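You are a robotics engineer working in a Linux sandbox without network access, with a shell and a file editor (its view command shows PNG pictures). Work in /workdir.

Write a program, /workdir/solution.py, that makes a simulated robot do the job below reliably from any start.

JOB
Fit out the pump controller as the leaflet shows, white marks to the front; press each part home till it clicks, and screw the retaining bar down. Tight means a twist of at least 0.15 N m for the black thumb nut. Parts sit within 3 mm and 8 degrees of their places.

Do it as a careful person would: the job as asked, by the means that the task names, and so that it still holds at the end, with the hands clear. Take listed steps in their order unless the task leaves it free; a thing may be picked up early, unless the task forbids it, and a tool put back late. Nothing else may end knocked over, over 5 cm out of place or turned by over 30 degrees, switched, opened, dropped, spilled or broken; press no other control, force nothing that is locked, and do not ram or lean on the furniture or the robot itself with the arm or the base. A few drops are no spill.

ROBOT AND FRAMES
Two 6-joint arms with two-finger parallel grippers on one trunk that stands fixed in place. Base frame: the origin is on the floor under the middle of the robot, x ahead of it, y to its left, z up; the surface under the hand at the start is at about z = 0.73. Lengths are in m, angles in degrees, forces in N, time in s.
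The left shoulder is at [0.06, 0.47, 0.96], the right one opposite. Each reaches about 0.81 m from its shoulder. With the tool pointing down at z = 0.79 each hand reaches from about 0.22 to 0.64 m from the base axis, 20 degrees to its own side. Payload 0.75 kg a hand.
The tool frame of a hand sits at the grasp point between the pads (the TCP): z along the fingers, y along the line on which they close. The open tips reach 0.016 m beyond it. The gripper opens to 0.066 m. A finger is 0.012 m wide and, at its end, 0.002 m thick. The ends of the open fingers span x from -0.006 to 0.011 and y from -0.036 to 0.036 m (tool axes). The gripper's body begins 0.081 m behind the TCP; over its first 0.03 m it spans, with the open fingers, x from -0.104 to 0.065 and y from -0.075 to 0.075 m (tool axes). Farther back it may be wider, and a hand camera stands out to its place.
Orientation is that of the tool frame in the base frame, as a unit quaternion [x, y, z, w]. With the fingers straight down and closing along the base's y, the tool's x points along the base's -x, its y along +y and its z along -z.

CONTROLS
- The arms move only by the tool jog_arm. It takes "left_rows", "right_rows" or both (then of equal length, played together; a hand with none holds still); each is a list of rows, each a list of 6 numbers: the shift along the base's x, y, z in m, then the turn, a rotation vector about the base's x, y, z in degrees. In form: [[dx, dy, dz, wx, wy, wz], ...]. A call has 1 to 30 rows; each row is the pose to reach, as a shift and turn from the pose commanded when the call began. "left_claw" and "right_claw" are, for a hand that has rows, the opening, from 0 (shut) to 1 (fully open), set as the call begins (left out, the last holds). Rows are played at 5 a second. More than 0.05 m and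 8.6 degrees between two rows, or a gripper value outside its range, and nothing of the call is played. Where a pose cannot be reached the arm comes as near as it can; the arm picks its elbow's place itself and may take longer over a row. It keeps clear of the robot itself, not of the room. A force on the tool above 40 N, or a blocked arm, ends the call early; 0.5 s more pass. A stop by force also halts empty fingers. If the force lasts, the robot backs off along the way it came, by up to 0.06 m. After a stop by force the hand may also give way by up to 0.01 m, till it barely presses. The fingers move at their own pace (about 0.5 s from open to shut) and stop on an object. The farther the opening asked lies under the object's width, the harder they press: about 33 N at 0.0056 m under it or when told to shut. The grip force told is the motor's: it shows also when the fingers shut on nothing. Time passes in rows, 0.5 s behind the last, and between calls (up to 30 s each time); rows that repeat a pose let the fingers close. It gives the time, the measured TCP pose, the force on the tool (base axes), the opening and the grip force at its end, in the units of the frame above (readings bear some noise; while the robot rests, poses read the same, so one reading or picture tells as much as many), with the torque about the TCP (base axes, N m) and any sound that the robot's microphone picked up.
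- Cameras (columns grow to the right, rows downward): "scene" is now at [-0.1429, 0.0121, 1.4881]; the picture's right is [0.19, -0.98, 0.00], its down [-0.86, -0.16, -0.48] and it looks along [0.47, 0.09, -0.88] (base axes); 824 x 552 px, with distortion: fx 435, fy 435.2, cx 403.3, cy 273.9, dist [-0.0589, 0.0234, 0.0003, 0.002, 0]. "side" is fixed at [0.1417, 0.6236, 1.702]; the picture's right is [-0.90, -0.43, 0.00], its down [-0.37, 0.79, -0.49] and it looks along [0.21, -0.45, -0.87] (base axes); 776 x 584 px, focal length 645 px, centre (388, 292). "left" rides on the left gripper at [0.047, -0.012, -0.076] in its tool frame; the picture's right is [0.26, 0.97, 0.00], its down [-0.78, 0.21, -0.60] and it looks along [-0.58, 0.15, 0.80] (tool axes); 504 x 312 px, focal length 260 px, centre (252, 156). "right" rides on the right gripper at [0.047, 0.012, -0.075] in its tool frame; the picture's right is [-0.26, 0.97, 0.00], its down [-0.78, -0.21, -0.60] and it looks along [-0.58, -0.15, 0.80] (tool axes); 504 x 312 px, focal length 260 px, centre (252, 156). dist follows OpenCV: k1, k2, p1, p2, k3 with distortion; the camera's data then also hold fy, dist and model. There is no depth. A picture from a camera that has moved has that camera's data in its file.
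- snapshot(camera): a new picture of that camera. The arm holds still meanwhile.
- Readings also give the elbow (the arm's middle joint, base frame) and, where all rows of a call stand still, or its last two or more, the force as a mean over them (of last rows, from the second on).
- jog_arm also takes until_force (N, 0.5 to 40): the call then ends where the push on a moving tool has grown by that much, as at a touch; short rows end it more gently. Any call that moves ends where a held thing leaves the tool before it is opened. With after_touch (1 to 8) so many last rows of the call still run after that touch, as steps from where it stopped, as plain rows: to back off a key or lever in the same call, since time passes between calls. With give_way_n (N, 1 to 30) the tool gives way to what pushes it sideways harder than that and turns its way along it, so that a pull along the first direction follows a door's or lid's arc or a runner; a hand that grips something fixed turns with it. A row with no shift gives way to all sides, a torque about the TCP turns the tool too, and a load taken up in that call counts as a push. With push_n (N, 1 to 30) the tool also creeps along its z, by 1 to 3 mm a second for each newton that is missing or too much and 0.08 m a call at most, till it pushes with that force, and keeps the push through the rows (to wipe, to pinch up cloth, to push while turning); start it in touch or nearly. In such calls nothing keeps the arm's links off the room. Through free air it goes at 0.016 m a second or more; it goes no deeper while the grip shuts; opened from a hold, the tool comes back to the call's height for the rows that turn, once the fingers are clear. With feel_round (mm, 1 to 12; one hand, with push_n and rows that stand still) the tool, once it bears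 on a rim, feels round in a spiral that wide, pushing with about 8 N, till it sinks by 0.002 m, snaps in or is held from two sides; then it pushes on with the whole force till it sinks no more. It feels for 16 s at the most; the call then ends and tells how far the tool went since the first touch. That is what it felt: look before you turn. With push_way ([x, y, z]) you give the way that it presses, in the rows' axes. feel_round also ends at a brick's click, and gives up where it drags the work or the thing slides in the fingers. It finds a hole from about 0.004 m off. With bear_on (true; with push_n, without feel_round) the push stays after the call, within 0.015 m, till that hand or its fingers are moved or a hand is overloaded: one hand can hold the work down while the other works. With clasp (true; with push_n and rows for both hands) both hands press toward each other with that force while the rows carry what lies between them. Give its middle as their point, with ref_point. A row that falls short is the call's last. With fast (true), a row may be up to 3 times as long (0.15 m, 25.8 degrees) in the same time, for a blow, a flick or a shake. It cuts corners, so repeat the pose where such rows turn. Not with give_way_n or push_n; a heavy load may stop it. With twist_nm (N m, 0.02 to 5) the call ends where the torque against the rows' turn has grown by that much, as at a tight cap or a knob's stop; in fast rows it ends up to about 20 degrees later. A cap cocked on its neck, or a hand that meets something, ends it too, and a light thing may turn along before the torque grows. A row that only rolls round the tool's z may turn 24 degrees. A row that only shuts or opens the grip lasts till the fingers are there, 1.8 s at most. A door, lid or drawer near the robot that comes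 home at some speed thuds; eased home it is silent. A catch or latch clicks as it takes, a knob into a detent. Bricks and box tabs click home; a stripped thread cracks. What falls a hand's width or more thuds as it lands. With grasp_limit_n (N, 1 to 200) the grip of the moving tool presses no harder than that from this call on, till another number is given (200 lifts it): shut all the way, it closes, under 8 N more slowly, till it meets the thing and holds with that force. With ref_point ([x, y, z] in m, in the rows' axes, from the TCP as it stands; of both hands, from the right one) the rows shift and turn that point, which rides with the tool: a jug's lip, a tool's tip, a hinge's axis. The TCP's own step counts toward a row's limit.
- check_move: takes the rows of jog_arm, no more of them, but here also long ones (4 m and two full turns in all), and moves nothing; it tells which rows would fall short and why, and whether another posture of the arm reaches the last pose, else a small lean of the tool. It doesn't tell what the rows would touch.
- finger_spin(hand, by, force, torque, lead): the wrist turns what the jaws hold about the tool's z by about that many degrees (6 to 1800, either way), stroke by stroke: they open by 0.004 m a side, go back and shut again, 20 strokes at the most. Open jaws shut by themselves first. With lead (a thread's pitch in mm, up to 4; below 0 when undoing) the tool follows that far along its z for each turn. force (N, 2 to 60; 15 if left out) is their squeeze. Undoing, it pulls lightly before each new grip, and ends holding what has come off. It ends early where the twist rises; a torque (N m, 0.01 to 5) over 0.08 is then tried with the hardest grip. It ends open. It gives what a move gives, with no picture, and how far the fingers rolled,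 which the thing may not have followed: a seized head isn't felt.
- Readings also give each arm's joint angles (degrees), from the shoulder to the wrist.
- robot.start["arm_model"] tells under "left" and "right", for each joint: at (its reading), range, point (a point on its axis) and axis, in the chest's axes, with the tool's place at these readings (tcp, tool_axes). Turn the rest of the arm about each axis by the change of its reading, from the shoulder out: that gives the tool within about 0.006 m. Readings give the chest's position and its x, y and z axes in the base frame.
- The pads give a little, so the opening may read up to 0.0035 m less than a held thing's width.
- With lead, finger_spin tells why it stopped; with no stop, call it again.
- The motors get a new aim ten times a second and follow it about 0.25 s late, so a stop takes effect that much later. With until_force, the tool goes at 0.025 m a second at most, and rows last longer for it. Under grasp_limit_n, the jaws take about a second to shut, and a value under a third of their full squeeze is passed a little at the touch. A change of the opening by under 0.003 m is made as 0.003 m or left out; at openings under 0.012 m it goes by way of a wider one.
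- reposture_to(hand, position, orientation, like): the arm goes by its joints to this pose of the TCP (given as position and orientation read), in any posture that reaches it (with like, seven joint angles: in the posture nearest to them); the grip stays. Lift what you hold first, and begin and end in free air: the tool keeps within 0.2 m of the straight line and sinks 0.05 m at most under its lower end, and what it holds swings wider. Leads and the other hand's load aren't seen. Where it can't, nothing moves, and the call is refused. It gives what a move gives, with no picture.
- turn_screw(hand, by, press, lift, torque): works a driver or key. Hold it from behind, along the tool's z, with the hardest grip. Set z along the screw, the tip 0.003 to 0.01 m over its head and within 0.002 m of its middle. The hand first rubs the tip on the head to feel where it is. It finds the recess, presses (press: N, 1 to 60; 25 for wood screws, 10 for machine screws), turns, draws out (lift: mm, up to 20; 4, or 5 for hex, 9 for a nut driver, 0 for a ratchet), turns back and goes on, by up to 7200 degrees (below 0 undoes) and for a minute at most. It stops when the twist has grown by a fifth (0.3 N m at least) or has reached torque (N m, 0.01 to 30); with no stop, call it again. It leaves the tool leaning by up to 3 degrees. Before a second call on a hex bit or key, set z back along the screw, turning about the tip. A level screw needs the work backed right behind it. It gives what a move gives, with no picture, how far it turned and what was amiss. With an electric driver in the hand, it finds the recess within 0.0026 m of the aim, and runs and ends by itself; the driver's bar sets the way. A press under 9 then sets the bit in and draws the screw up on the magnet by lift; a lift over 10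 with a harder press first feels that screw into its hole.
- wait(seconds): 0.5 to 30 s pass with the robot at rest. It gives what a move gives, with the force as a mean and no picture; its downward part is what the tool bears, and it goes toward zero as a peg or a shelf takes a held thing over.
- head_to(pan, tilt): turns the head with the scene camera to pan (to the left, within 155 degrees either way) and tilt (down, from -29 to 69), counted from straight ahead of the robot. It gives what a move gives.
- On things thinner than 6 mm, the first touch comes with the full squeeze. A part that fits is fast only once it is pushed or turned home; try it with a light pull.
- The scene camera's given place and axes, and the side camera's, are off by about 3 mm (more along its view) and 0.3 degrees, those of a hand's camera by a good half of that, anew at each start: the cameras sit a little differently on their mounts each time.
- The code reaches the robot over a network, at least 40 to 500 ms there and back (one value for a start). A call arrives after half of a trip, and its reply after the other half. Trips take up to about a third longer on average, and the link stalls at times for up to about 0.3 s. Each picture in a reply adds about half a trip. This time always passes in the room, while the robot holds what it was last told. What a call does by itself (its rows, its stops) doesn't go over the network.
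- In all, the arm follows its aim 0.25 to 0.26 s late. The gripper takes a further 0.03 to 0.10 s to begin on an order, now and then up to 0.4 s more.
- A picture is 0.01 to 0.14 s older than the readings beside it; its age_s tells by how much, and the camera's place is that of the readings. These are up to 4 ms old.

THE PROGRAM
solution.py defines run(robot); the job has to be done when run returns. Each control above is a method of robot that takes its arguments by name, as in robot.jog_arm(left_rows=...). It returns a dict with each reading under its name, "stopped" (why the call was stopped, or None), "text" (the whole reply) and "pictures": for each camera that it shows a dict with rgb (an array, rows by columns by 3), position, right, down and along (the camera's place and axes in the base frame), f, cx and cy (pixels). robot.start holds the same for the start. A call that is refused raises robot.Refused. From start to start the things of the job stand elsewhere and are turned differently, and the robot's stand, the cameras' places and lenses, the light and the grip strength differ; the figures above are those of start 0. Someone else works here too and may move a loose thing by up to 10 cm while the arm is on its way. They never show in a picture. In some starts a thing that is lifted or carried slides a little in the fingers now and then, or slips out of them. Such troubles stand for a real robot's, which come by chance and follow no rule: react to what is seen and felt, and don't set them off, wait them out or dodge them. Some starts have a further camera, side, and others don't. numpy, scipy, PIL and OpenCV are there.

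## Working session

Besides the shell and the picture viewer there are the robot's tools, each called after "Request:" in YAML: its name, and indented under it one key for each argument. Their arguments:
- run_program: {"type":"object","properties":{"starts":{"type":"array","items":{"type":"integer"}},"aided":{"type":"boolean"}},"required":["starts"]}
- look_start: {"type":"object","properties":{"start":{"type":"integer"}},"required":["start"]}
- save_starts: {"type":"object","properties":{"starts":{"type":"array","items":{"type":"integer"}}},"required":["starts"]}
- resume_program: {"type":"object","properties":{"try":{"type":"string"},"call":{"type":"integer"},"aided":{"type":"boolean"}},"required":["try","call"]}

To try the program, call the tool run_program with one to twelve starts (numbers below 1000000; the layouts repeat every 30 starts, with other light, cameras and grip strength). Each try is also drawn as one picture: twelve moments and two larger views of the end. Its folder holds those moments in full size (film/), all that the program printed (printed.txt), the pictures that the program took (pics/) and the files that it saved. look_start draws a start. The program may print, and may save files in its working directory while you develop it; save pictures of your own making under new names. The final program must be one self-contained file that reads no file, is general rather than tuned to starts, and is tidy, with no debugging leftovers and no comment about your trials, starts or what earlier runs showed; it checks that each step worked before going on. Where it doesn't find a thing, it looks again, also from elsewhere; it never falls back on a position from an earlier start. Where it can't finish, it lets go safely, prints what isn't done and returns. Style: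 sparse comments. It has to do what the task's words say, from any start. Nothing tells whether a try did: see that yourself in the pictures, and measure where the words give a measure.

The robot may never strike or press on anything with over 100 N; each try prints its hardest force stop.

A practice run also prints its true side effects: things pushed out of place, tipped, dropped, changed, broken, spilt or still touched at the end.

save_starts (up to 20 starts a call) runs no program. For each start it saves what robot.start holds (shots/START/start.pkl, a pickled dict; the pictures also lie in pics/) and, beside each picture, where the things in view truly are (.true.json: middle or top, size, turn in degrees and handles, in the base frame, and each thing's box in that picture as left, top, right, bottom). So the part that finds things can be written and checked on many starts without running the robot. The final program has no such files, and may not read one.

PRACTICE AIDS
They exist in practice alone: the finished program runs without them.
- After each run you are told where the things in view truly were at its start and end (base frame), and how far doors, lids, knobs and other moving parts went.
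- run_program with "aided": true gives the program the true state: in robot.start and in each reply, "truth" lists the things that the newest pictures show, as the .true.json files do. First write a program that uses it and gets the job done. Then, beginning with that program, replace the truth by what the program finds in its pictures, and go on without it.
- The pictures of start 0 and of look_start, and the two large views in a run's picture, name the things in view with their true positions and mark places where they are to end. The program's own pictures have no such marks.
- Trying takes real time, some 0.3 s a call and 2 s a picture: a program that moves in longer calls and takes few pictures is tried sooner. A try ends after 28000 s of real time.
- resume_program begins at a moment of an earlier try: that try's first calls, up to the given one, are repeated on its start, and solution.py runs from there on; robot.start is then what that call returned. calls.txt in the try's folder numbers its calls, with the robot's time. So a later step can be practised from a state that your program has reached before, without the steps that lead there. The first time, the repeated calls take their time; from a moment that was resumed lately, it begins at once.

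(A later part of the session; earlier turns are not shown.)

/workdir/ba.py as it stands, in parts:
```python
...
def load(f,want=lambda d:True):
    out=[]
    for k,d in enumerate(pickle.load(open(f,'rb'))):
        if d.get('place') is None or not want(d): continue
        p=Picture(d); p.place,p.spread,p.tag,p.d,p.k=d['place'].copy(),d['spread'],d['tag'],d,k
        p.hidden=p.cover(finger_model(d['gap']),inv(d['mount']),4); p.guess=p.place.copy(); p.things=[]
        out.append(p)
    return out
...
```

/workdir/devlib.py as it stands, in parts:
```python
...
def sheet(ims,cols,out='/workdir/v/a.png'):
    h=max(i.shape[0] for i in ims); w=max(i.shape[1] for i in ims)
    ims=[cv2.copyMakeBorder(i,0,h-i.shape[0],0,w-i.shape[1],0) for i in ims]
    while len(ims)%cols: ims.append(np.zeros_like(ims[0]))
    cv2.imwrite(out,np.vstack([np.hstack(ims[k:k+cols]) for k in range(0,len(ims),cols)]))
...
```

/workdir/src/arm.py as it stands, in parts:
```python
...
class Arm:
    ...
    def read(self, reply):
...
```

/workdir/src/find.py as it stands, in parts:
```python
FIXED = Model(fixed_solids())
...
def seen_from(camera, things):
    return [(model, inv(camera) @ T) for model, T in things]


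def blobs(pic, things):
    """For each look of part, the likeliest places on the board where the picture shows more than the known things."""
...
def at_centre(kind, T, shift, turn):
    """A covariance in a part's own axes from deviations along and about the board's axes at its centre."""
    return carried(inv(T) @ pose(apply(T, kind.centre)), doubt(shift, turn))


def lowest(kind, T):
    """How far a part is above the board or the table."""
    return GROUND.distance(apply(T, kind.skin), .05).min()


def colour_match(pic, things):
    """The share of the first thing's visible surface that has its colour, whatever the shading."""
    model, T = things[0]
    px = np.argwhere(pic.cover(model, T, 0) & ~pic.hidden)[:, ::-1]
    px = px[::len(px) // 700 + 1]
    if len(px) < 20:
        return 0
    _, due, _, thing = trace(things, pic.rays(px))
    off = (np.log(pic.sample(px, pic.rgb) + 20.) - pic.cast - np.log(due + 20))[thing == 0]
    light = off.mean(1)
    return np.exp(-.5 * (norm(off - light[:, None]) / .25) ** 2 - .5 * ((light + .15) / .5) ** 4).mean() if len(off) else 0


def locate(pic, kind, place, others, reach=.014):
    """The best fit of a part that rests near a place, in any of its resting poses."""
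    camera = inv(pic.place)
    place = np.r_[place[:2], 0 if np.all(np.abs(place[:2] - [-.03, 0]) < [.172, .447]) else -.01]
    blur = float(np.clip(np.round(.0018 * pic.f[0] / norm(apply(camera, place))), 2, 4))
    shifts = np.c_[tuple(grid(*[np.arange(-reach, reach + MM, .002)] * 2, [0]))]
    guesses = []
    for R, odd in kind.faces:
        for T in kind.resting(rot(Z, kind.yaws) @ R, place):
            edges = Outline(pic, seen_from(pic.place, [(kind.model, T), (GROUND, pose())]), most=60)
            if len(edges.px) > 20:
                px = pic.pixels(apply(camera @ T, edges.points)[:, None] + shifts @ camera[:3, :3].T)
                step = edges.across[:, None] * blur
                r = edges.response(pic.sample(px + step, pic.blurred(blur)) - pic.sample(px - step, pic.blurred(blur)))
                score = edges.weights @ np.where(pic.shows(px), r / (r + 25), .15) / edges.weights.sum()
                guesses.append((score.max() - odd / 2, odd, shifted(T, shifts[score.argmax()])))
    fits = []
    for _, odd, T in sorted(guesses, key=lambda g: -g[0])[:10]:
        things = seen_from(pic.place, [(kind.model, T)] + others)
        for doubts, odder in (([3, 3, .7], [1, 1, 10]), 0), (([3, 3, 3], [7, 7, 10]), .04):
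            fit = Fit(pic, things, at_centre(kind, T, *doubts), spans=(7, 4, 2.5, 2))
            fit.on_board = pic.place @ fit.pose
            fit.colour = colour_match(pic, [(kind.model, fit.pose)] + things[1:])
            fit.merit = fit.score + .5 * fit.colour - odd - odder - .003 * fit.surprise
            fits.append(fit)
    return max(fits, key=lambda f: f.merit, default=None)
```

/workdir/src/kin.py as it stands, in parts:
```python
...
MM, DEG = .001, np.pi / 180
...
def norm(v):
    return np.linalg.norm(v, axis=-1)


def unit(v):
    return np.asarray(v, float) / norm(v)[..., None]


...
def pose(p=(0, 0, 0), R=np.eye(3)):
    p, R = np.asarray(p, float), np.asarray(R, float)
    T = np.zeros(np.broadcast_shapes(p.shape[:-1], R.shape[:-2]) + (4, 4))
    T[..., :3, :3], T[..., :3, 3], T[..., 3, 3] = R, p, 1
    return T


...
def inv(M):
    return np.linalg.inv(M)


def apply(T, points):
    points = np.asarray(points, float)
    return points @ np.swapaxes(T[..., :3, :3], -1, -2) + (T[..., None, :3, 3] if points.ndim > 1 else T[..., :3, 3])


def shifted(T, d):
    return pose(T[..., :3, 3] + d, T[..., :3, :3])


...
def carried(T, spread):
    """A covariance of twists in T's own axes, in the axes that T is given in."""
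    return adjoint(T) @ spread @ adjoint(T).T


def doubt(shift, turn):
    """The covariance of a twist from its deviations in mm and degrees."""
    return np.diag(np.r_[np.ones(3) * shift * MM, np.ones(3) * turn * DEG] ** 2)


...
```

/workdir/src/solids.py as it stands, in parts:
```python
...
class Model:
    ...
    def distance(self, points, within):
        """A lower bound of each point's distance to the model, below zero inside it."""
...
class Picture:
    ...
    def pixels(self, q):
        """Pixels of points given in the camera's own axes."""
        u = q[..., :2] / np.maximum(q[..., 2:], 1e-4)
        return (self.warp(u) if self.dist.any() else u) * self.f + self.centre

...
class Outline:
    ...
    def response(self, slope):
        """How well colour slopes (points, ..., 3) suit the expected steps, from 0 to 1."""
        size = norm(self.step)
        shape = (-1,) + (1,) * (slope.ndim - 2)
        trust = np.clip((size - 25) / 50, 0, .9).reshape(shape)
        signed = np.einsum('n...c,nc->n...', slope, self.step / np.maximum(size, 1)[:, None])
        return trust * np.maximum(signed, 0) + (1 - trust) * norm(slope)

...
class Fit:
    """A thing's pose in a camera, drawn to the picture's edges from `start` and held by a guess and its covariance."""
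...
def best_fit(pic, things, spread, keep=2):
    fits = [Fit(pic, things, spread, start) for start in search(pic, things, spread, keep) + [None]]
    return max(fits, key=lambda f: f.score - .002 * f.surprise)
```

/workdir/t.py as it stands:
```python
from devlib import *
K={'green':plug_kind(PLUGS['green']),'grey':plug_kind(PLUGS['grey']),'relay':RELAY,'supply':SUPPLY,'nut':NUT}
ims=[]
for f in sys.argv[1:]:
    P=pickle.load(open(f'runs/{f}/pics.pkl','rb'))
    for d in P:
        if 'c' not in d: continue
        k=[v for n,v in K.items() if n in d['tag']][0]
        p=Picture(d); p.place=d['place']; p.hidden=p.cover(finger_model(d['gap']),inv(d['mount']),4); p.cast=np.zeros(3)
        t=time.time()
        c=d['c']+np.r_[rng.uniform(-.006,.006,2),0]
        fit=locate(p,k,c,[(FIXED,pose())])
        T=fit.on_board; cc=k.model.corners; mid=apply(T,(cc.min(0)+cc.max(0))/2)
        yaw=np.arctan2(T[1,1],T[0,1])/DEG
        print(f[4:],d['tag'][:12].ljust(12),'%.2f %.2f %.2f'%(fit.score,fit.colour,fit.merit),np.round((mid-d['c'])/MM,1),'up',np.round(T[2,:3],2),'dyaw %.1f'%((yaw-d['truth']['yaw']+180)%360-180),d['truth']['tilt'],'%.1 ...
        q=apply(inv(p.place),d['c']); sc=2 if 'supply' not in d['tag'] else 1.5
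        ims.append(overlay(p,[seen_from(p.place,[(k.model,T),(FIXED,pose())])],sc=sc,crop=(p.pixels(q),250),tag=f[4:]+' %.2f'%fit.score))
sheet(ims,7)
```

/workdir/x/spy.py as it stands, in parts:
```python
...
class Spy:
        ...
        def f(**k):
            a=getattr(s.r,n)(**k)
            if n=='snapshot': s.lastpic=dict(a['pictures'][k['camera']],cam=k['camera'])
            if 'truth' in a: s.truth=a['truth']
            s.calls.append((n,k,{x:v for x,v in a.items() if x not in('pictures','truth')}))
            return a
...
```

View /workdir/v/a.png

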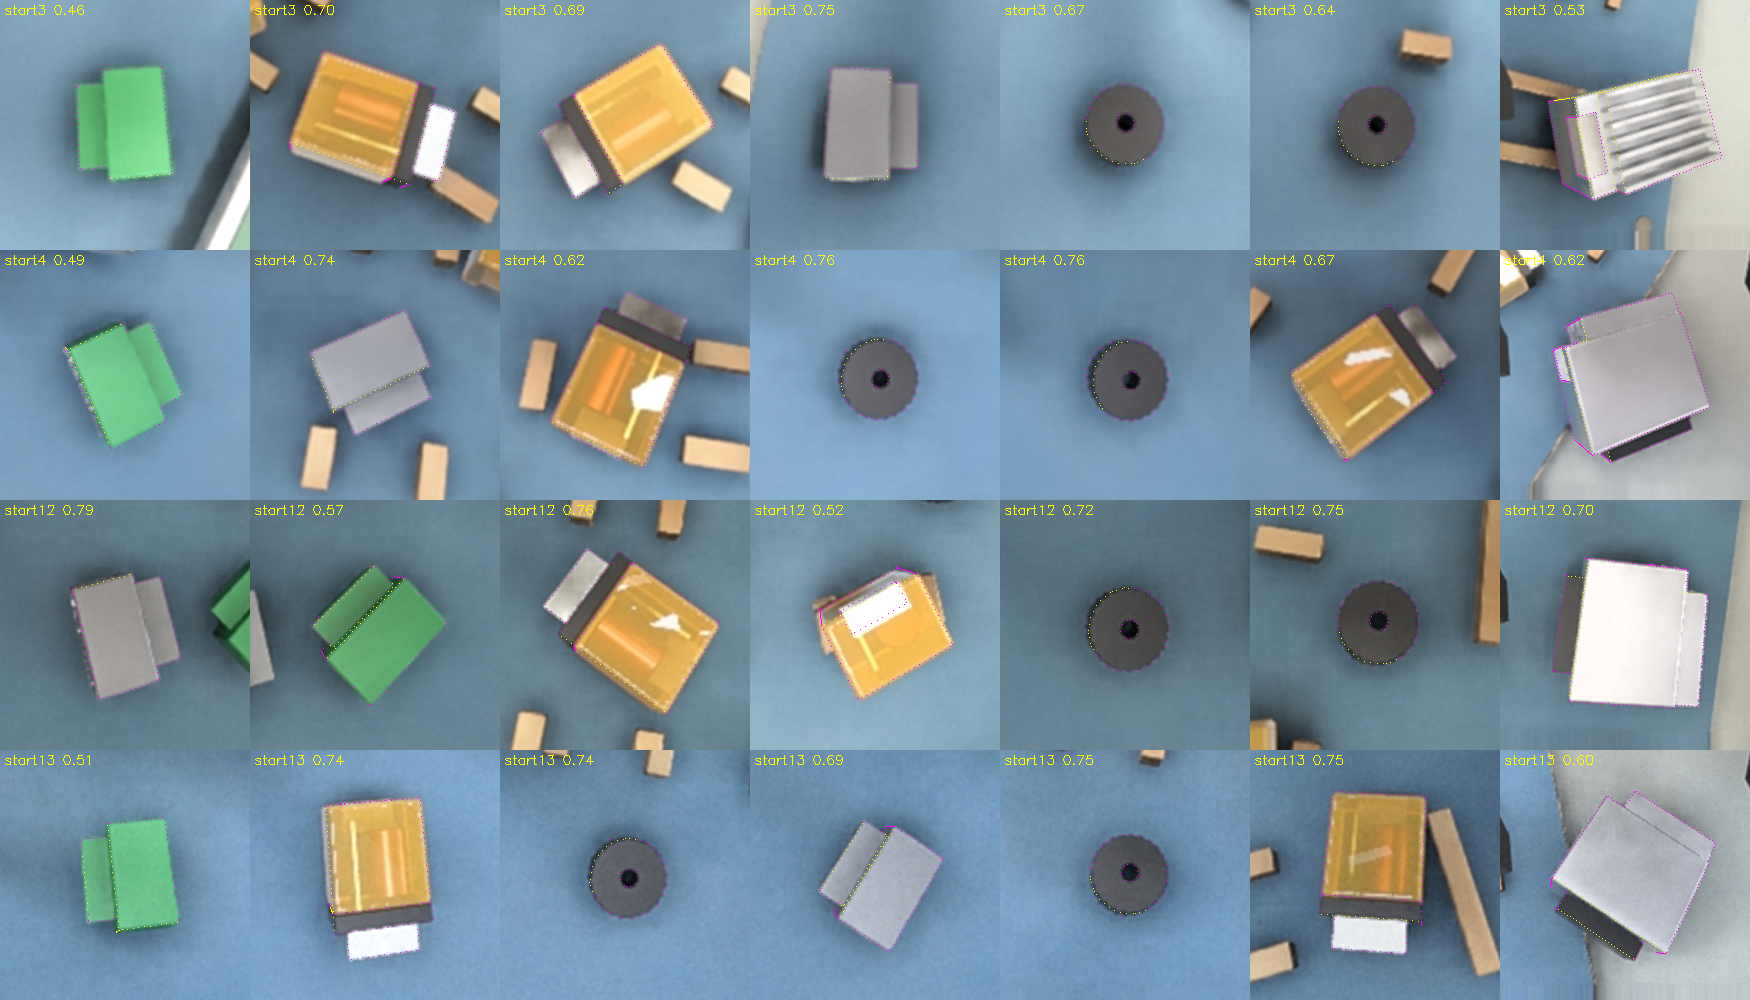

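```bash
cd /workdir && python - <<'EOF'
s=open('src/solids.py').read()
s=s.replace('''        """How well colour slopes (points, ..., 3) suit the expected steps, from 0 to 1."""
        size = norm(self.step)
        shape = (-1,) + (1,) * (slope.ndim - 2)
        trust = np.clip((size - 25) / 50, 0, .9).reshape(shape)
        signed = np.einsum('n...c,nc->n...', slope, self.step / np.maximum(size, 1)[:, None])
''','''        """How well colour slopes (points, ..., 3) suit the expected steps; hue counts more than brightness."""
        trust = np.clip((norm(self.step) - 25) / 50, 0, .9).reshape((-1,) + (1,) * (slope.ndim - 2))
        signed = np.einsum('n...c,nc->n...', slope, unit(self.step - .7 * self.step.mean(1, keepdims=True) + 1e-6))
''')
open('src/solids.py','w').write(s)
s=open('src/find.py').read()
a=s.index('def lowest'); b=s.index('def colour_match')
s=s[:a]+'''def grounded(kind, T, eye):
    """The pose moved along the line of sight until the part touches the fixed things."""
    poses = shifted(T, np.outer(np.arange(-15, 15, .25) * MM, unit(apply(T, kind.centre) - eye)))
    touching = FIXED.distance(apply(poses, kind.skin), MM).min(1) < -.1 * MM
    return poses[touching.argmax() if touching.any() else -1]


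'''+s[b:]
a=s.index('    fits = []\n    for _, odd, T')
s=s[:a]+'''    fits = [(rest_fit(pic, kind, T, others), odd) for _, odd, T in sorted(guesses, key=lambda g: -g[0])[:10]]
    return max(fits, key=lambda f: f[0].merit - f[1], default=[None])[0]
'''
s=s.replace('def locate(','''def rest_fit(pic, kind, T, others):
    """The fit of a part near a pose, lying as flat as that or leaning on something."""
    def fit_near(T, shift, turn, spans, odd):
        things = seen_from(pic.place, [(kind.model, T)] + others)
        fit = Fit(pic, things, at_centre(kind, T, shift, turn), spans=spans)
        fit.on_board, fit.colour = pic.place @ fit.pose, colour_match(pic, [(kind.model, fit.pose)] + things[1:])
        fit.merit = fit.score + .5 * fit.colour - .003 * fit.surprise - odd
        return fit

    flat, free = fit_near(T, [3, 3, .3], [.5, .5, 10], (7, 4, 2.5, 2), 0), fit_near(T, 3, [7, 7, 10], (7, 4, 2.5), 0)
    leaning = fit_near(grounded(kind, free.on_board, pic.place[:3, 3]), [2, 2, .3], 4, (3, 2), .04)
    return max(flat, leaning, key=lambda f: f.merit)


def locate(''')
open('src/find.py','w').write(s)
EOF
python t.py 013_start3 013_start4 013_start12 013_start13 013_start18 010_start8 010_start23 010_start25
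```

```text
start3 green termin 0.59 0.86 1.02 [-0.5 -0.2 -0.1] up [ 1. -0. -0.] dyaw 179.7 90 0.8s
start3 amber relay  0.70 0.71 1.01 [-0.1 -0.3  0.9] up [ 1.    0.02 -0.02] dyaw 179.9 90 1.0s
start3 amber relay  0.70 0.54 0.97 [-0.  -0.6  0.7] up [ 1. -0.  0.] dyaw -179.9 90 0.9s
start3 grey termina 0.69 0.98 1.18 [-0.4 -0.3 -0.1] up [ 1.  0. -0.] dyaw -179.4 90 0.8s
start3 black thumb  0.66 0.55 0.94 [-0.2 -0.4 -0.5] up [-0. -0.  1.] dyaw -171.9 0 0.1s
start3 black thumb  0.63 0.72 0.99 [ 0.1 -0.7 -0.4] up [-0. -0.  1.] dyaw 124.6 0 0.0s
start3 supply modul 0.47 0.93 0.93 [ 0.4 -1.5 -0.3] up [-0.01  0.    1.  ] dyaw 179.8 2 1.5s
start4 green termin 0.53 0.80 0.93 [-0.4 -0.1 -0.2] up [1. 0. 0.] dyaw -179.1 90 0.9s
start4 grey termina 0.73 0.99 1.22 [-0.1  0.2 -0.1] up [ 1.  0. -0.] dyaw 179.6 90 0.8s
start4 amber relay  0.67 0.68 1.01 [-0.  -0.3  0.6] up [ 1. -0.  0.] dyaw 179.5 90 1.0s
start4 black thumb  0.74 0.36 0.91 [-0.4 -0.8 -0.5] up [-0. -0.  1.] dyaw 20.6 0 0.0s
start4 black thumb  0.74 0.65 1.07 [-0.6 -1.2 -0.5] up [ 0. -0.  1.] dyaw -159.2 0 0.0s
start4 amber relay  0.70 0.72 1.06 [ 0.  -0.4  0.5] up [ 1.  0. -0.] dyaw 179.7 90 1.1s
start4 supply modul 0.61 0.96 1.05 [ 0.2 -0.7 -0.7] up [-0.14 -0.97  0.18] dyaw 178.2 80 1.3s
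start12 grey termina 0.71 0.96 1.19 [-0.7 -0.2 -0.2] up [ 1. -0. -0.] dyaw -179.3 90 1.0s
start12 green termin 0.61 0.82 1.02 [-0.6  0.2 -0.2] up [1. 0. 0.] dyaw 179.6 90 0.9s
start12 amber relay  0.78 0.71 1.13 [ 0.  -0.3  0.5] up [ 1. -0. -0.] dyaw -179.8 90 1.1s
start12 amber relay  0.47 0.56 0.75 [ 0.1 -1.2 -0.2] up [-0.  0.  1.] dyaw -179.6 3 1.2s
start12 black thumb  0.69 0.83 1.11 [-0.4 -0.3 -0.5] up [ 0. -0.  1.] dyaw -64.9 0 0.1s
start12 black thumb  0.73 0.87 1.16 [ 0.2 -0.5 -0.4] up [-0. -0.  1.] dyaw 157.1 0 0.1s
start12 supply modul 0.68 0.77 1.06 [ 0.6 -1.1 -0.4] up [-0. -1.  0.] dyaw 60.5 90 1.4s
start13 green termin 0.58 0.82 0.99 [-0.4 -0.8 -0.1] up [ 1.  0. -0.] dyaw -179.4 90 0.9s
start13 amber relay  0.73 0.51 0.99 [0.6 0.1 0.5] up [ 1.  0. -0.] dyaw 179.8 90 1.1s
start13 black thumb  0.73 0.43 0.94 [-0.2 -0.3 -0.4] up [0. 0. 1.] dyaw 6.8 0 0.1s
start13 grey termina 0.69 0.96 1.17 [-0.9 -1.  -0.2] up [ 1.  0. -0.] dyaw -179.3 90 0.9s
start13 black thumb  0.74 0.61 1.04 [-0.2 -0.7 -0.4] up [ 0. -0.  1.] dyaw 60.2 0 0.0s
start13 amber relay  0.71 0.74 1.08 [ 0.8 -0.6  0.6] up [ 1. -0. -0.] dyaw 179.7 90 1.1s
start13 supply modul 0.52 0.96 1.00 [ 0.6 -3.2 -6.2] up [-0. -1. -0.] dyaw -147.2 97 1.2s
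start18 grey termina 0.79 0.99 1.28 [-0.   0.3 -0.2] up [ 1. -0. -0.] dyaw -179.8 90 0.9s
start18 amber relay  0.69 0.78 1.08 [ 0.2 -0.2  0.5] up [ 1. -0.  0.] dyaw -179.8 90 1.1s
start18 black thumb  0.75 0.61 1.06 [-0.8 -0.5 -0.4] up [ 0. -0.  1.] dyaw -119.4 0 0.1s
start18 green termin 0.63 0.92 1.09 [ 0.7 -0.2 -0.1] up [ 1.  0. -0.] dyaw -179.9 90 0.9s
start18 black thumb  0.71 0.55 0.98 [-0.3 -0.6 -0.4] up [ 0. -0.  1.] dyaw 77.1 0 0.1s
start18 amber relay  0.74 0.78 1.13 [-0.1 -1.3  0.5] up [ 1. -0.  0.] dyaw -179.0 90 1.0s
start18 supply modul 0.58 0.89 0.98 [-0.1 -0.3 -0.6] up [-0.13 -0.98 -0.17] dyaw 178.5 100 1.2s
start8 black thumb  0.61 0.81 1.01 [-0.4  0.  -0.5] up [-0. -0.  1.] dyaw -166.0 0 0.1s
start8 amber relay  0.02 0.17 0.10 [ 21.2 -14.2  11.7] up [ 0. -0. -1.] dyaw 59.8 90 1.1s
start8 green termin 0.48 0.90 0.93 [-0.4 -0.6 -0.1] up [1. 0. 0.] dyaw 180.0 90 0.9s
start8 amber relay  0.61 0.71 0.96 [ 0.4 -0.8  0.6] up [ 1.  0. -0.] dyaw -179.6 90 1.1s
start8 grey termina 0.71 0.97 1.20 [ 0.5  0.  -0.1] up [ 1.  0. -0.] dyaw -179.9 90 0.9s
start8 black thumb  0.58 0.54 0.80 [ 0.3 -0.8 -0.2] up [ 0.04 -0.04  1.  ] dyaw -164.5 0 0.1s
start8 supply modul 0.71 0.79 1.10 [-0.  -1.1 -0.2] up [ 0. -1.  0.] dyaw -51.8 90 1.4s
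start23 grey termina 0.68 0.92 1.14 [ 0.2 -1.5 -0.1] up [ 1.  0. -0.] dyaw 179.7 90 1.0s
start23 green termin 0.59 0.85 1.01 [-0.7 -1.4 -0.1] up [ 1. -0.  0.] dyaw 179.7 90 0.9s
start23 amber relay  0.61 0.74 0.94 [-2.   0.9 -0.2] up [ 0.06 -0.01  1.  ] dyaw -179.9 5 1.2s
start23 black thumb  0.76 0.71 1.12 [-0.8 -0.8 -0.4] up [-0. -0.  1.] dyaw -127.5 0 0.1s
start23 black thumb  0.77 0.59 1.06 [-0.9 -0.8 -0.4] up [-0. -0.  1.] dyaw 120.1 0 0.1s
start23 amber relay  0.72 0.70 1.07 [-1.  -1.6  0.6] up [ 1. -0.  0.] dyaw 179.8 90 1.3s
start23 supply modul 0.80 0.76 1.18 [ 0.5 -1.4 -0.1] up [ 0. -1. -0.] dyaw -82.7 90 1.3s
start25 grey termina 0.73 0.96 1.20 [-0.5 -0.3 -0.1] up [ 1.  0. -0.] dyaw 179.7 90 0.9s
start25 green termin 0.48 0.82 0.90 [ 0.   0.6 -0.2] up [ 1. -0.  0.] dyaw 179.6 90 0.9s
start25 black thumb  0.75 0.69 1.09 [-0.3 -0.2 -0.4] up [0. 0. 1.] dyaw 132.7 0 0.1s
start25 amber relay  0.77 0.80 1.17 [-0.1 -0.6  0.5] up [1. 0. 0.] dyaw 179.8 90 1.1s
start25 black thumb  0.71 0.88 1.15 [-0.6 -0.9 -0.4] up [ 0. -0.  1.] dyaw -67.2 0 0.1s
start25 amber relay  0.72 0.78 1.11 [ 0.3 -1.   0.6] up [ 1.  0. -0.] dyaw -179.6 90 1.1s
start25 supply modul 0.57 0.86 1.00 [ 0.8 -4.  -7.2] up [-0. -1. -0.] dyaw 177.4 100 1.1s
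```

```bash
cd /workdir && python - <<'EOF'
s=open('src/find.py').read()
s=s.replace('''        fit.merit = fit.score + .5 * fit.colour - .003 * fit.surprise - odd
''','''        sunk = -FIXED.distance(apply(fit.on_board, kind.skin), MM).min() / MM
        fit.merit = fit.score + .5 * fit.colour - .003 * fit.surprise - odd - .04 * np.clip(sunk - 1, 0, 5)
''')
open('src/find.py','w').write(s)
EOF
python t.py 013_start13 010_start25 | grep supply
cat > t2.py <<'EOF'
from devlib import *
import glob
ims=[]
for f in sorted(glob.glob('runs/01[03]_start*/pics.pkl')):
    d=pickle.load(open(f,'rb'))[0]
    p=Picture(d); p.place=d['base']@p.told
    fit=best_fit(p,[(FIXED,inv(p.place))],carried(p.place,doubt(4,.4)))
    p.place=inv(fit.pose)
    t=time.time(); B=blobs(p,[(FIXED,pose())]); 
    T=d['things']; F=[t for t in T if t['name']=='controller frame'][0]['centre']; o=np.array([F[0],F[1],.74])
    print(f[5:16],'%.2f'%fit.score,'%.1fs'%(time.time()-t),end=' ')
    for look,w in (('green','green term'),('grey','grey term'),('amber','relay'),('steel','supply'),('black','nut')):
        tr=[np.array(t['centre'])-o for t in T if w in t['name']]
        print(look,' '.join(('*' if min([norm((c-x)[:2]) for c in tr]+[9])<.014+.012*(look=='steel') else '')+'%.2f'%s for x,s in B[look][:len(tr)+2]),end=' | ')
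    print()
    px=p.pixels(apply(inv(p.place),np.array([[-.2,-.5,0],[-.2,.5,0],[.25,.5,0],[.25,-.5,0]]))); lo=np.clip(px.min(0),0,None).astype(int); hi=px.max(0).astype(int)
    im=np.ascontiguousarray(p.rgb[...,::-1]).copy()
    for look,c in (('grey',(255,0,255)),('steel',(0,0,255)),('black',(0,255,255))):
        for k,(x,s) in enumerate(B[look][:3]):
            u=p.pixels(apply(inv(p.place),x+[0,0,.012])).astype(int); cv2.circle(im,tuple(u),{'grey':9,'steel':16,'black':11}[look],c,1)
    ims.append(im[lo[1]:hi[1],lo[0]:hi[0]])
sheet(ims,3)
EOF
python t2.py
```

```text
start13 supply modul 0.54 0.94 0.96 [ 0.6 -0.5 -0.5] up [-0.13 -0.98 -0.12] dyaw 176.4 97 1.5s
start25 supply modul 0.61 0.84 0.97 [ 0.7 -0.5 -0.3] up [-0.14 -0.98 -0.16] dyaw 174.9 100 1.3sTraceback (most recent call last):
  File "/workdir/t2.py", line 10, in <module>
    T=d['things']; F=[t for t in T if t['name']=='controller frame'][0]['centre']; o=np.array([F[0],F[1],.74])
      ~^^^^^^^^^^
KeyError: 'things'
```

View /workdir/v/a.png

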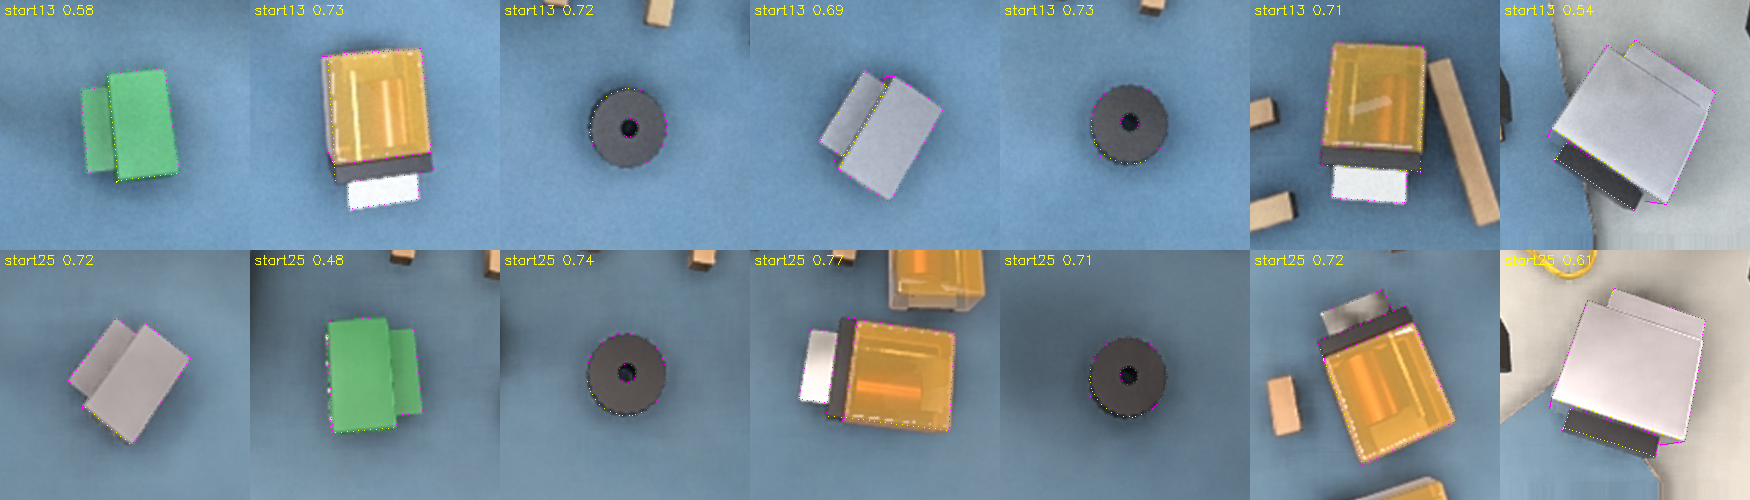

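```bash
cd /workdir && python - <<'EOF'
s=open('t2.py').read()
s=s.replace("d=pickle.load(open(f,'rb'))[0]","P=pickle.load(open(f,'rb')); d=P[0]")
s=s.replace("    T=d['things']; F=[t for t in T if t['name']=='controller frame'][0]['centre']; o=np.array([F[0],F[1],.74])\n","")
s=s.replace("[np.array(t['centre'])-o for t in T if w in t['name']]","[x['c'] for x in P if w in x['tag']]")
open('t2.py','w').write(s)
EOF
python t2.py
```

```text
010_start12 0.53 0.5s green 0.72 0.52 | grey 0.42 0.42 | amber 0.78 0.76 | steel 0.73 0.60 | black 0.51 0.42 | 
010_start13 0.54 0.5s green 0.73 0.54 | grey 0.45 0.43 | amber 0.82 0.82 | steel 0.58 0.57 | black 0.44 0.41 | 
010_start18 0.51 0.5s green 0.72 0.62 | grey 0.45 0.44 | amber 0.82 0.82 | steel 0.59 0.58 | black 0.47 0.39 | 
010_start23 0.55 0.6s green *0.74 0.65 0.62 | grey 0.48 0.44 0.44 | amber 0.82 0.81 0.80 *0.62 | steel *0.68 0.61 0.57 | black 0.39 0.38 0.35 0.34 | 
010_start25 0.54 0.5s green *0.74 0.61 0.42 | grey 0.46 0.45 *0.42 | amber 0.82 0.82 0.81 *0.79 | steel 0.60 0.59 0.51 | black *0.44 0.40 0.39 *0.39 | 
010_start3/ 0.60 0.5s green 0.73 0.42 | grey 0.45 0.44 | amber 0.55 0.53 | steel 0.56 0.55 | black 0.49 0.46 | 
010_start4/ 0.56 0.5s green 0.74 0.58 | grey 0.49 0.47 | amber 0.83 0.81 | steel 0.60 0.59 | black 0.49 0.44 | 
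010_start8/ 0.54 0.5s green *0.71 0.67 0.60 | grey 0.47 0.46 0.45 | amber 0.82 0.81 0.79 *0.79 | steel 0.59 0.59 *0.57 | black *0.51 0.41 0.41 0.36 | 
013_start12 0.53 0.5s green *0.72 0.52 0.47 | grey 0.42 *0.42 0.42 | amber 0.78 0.75 0.70 *0.65 | steel *0.73 0.60 0.59 | black *0.51 *0.42 0.41 0.38 | 
013_start13 0.54 0.5s green *0.73 0.53 0.48 | grey 0.45 0.43 0.42 | amber 0.82 0.82 0.79 *0.73 | steel 0.58 0.57 0.50 | black *0.44 0.41 *0.39 0.37 | 
013_start18 0.51 0.5s green *0.72 0.62 0.46 | grey 0.45 0.44 0.44 | amber 0.82 0.82 *0.81 0.79 | steel 0.59 0.58 0.58 | black *0.47 0.39 0.37 *0.37 | 
013_start3/ 0.60 0.5s green *0.73 0.42 0.33 | grey 0.44 *0.44 0.42 | amber 0.54 0.53 *0.37 0.35 | steel 0.56 0.56 0.53 | black *0.49 *0.46 0.42 0.38 | 
013_start4/ 0.56 0.5s green *0.74 0.58 0.58 | grey 0.49 0.47 0.45 | amber 0.83 0.81 0.79 *0.72 | steel 0.60 0.59 *0.55 | black *0.49 *0.44 0.39 0.37 | 
```

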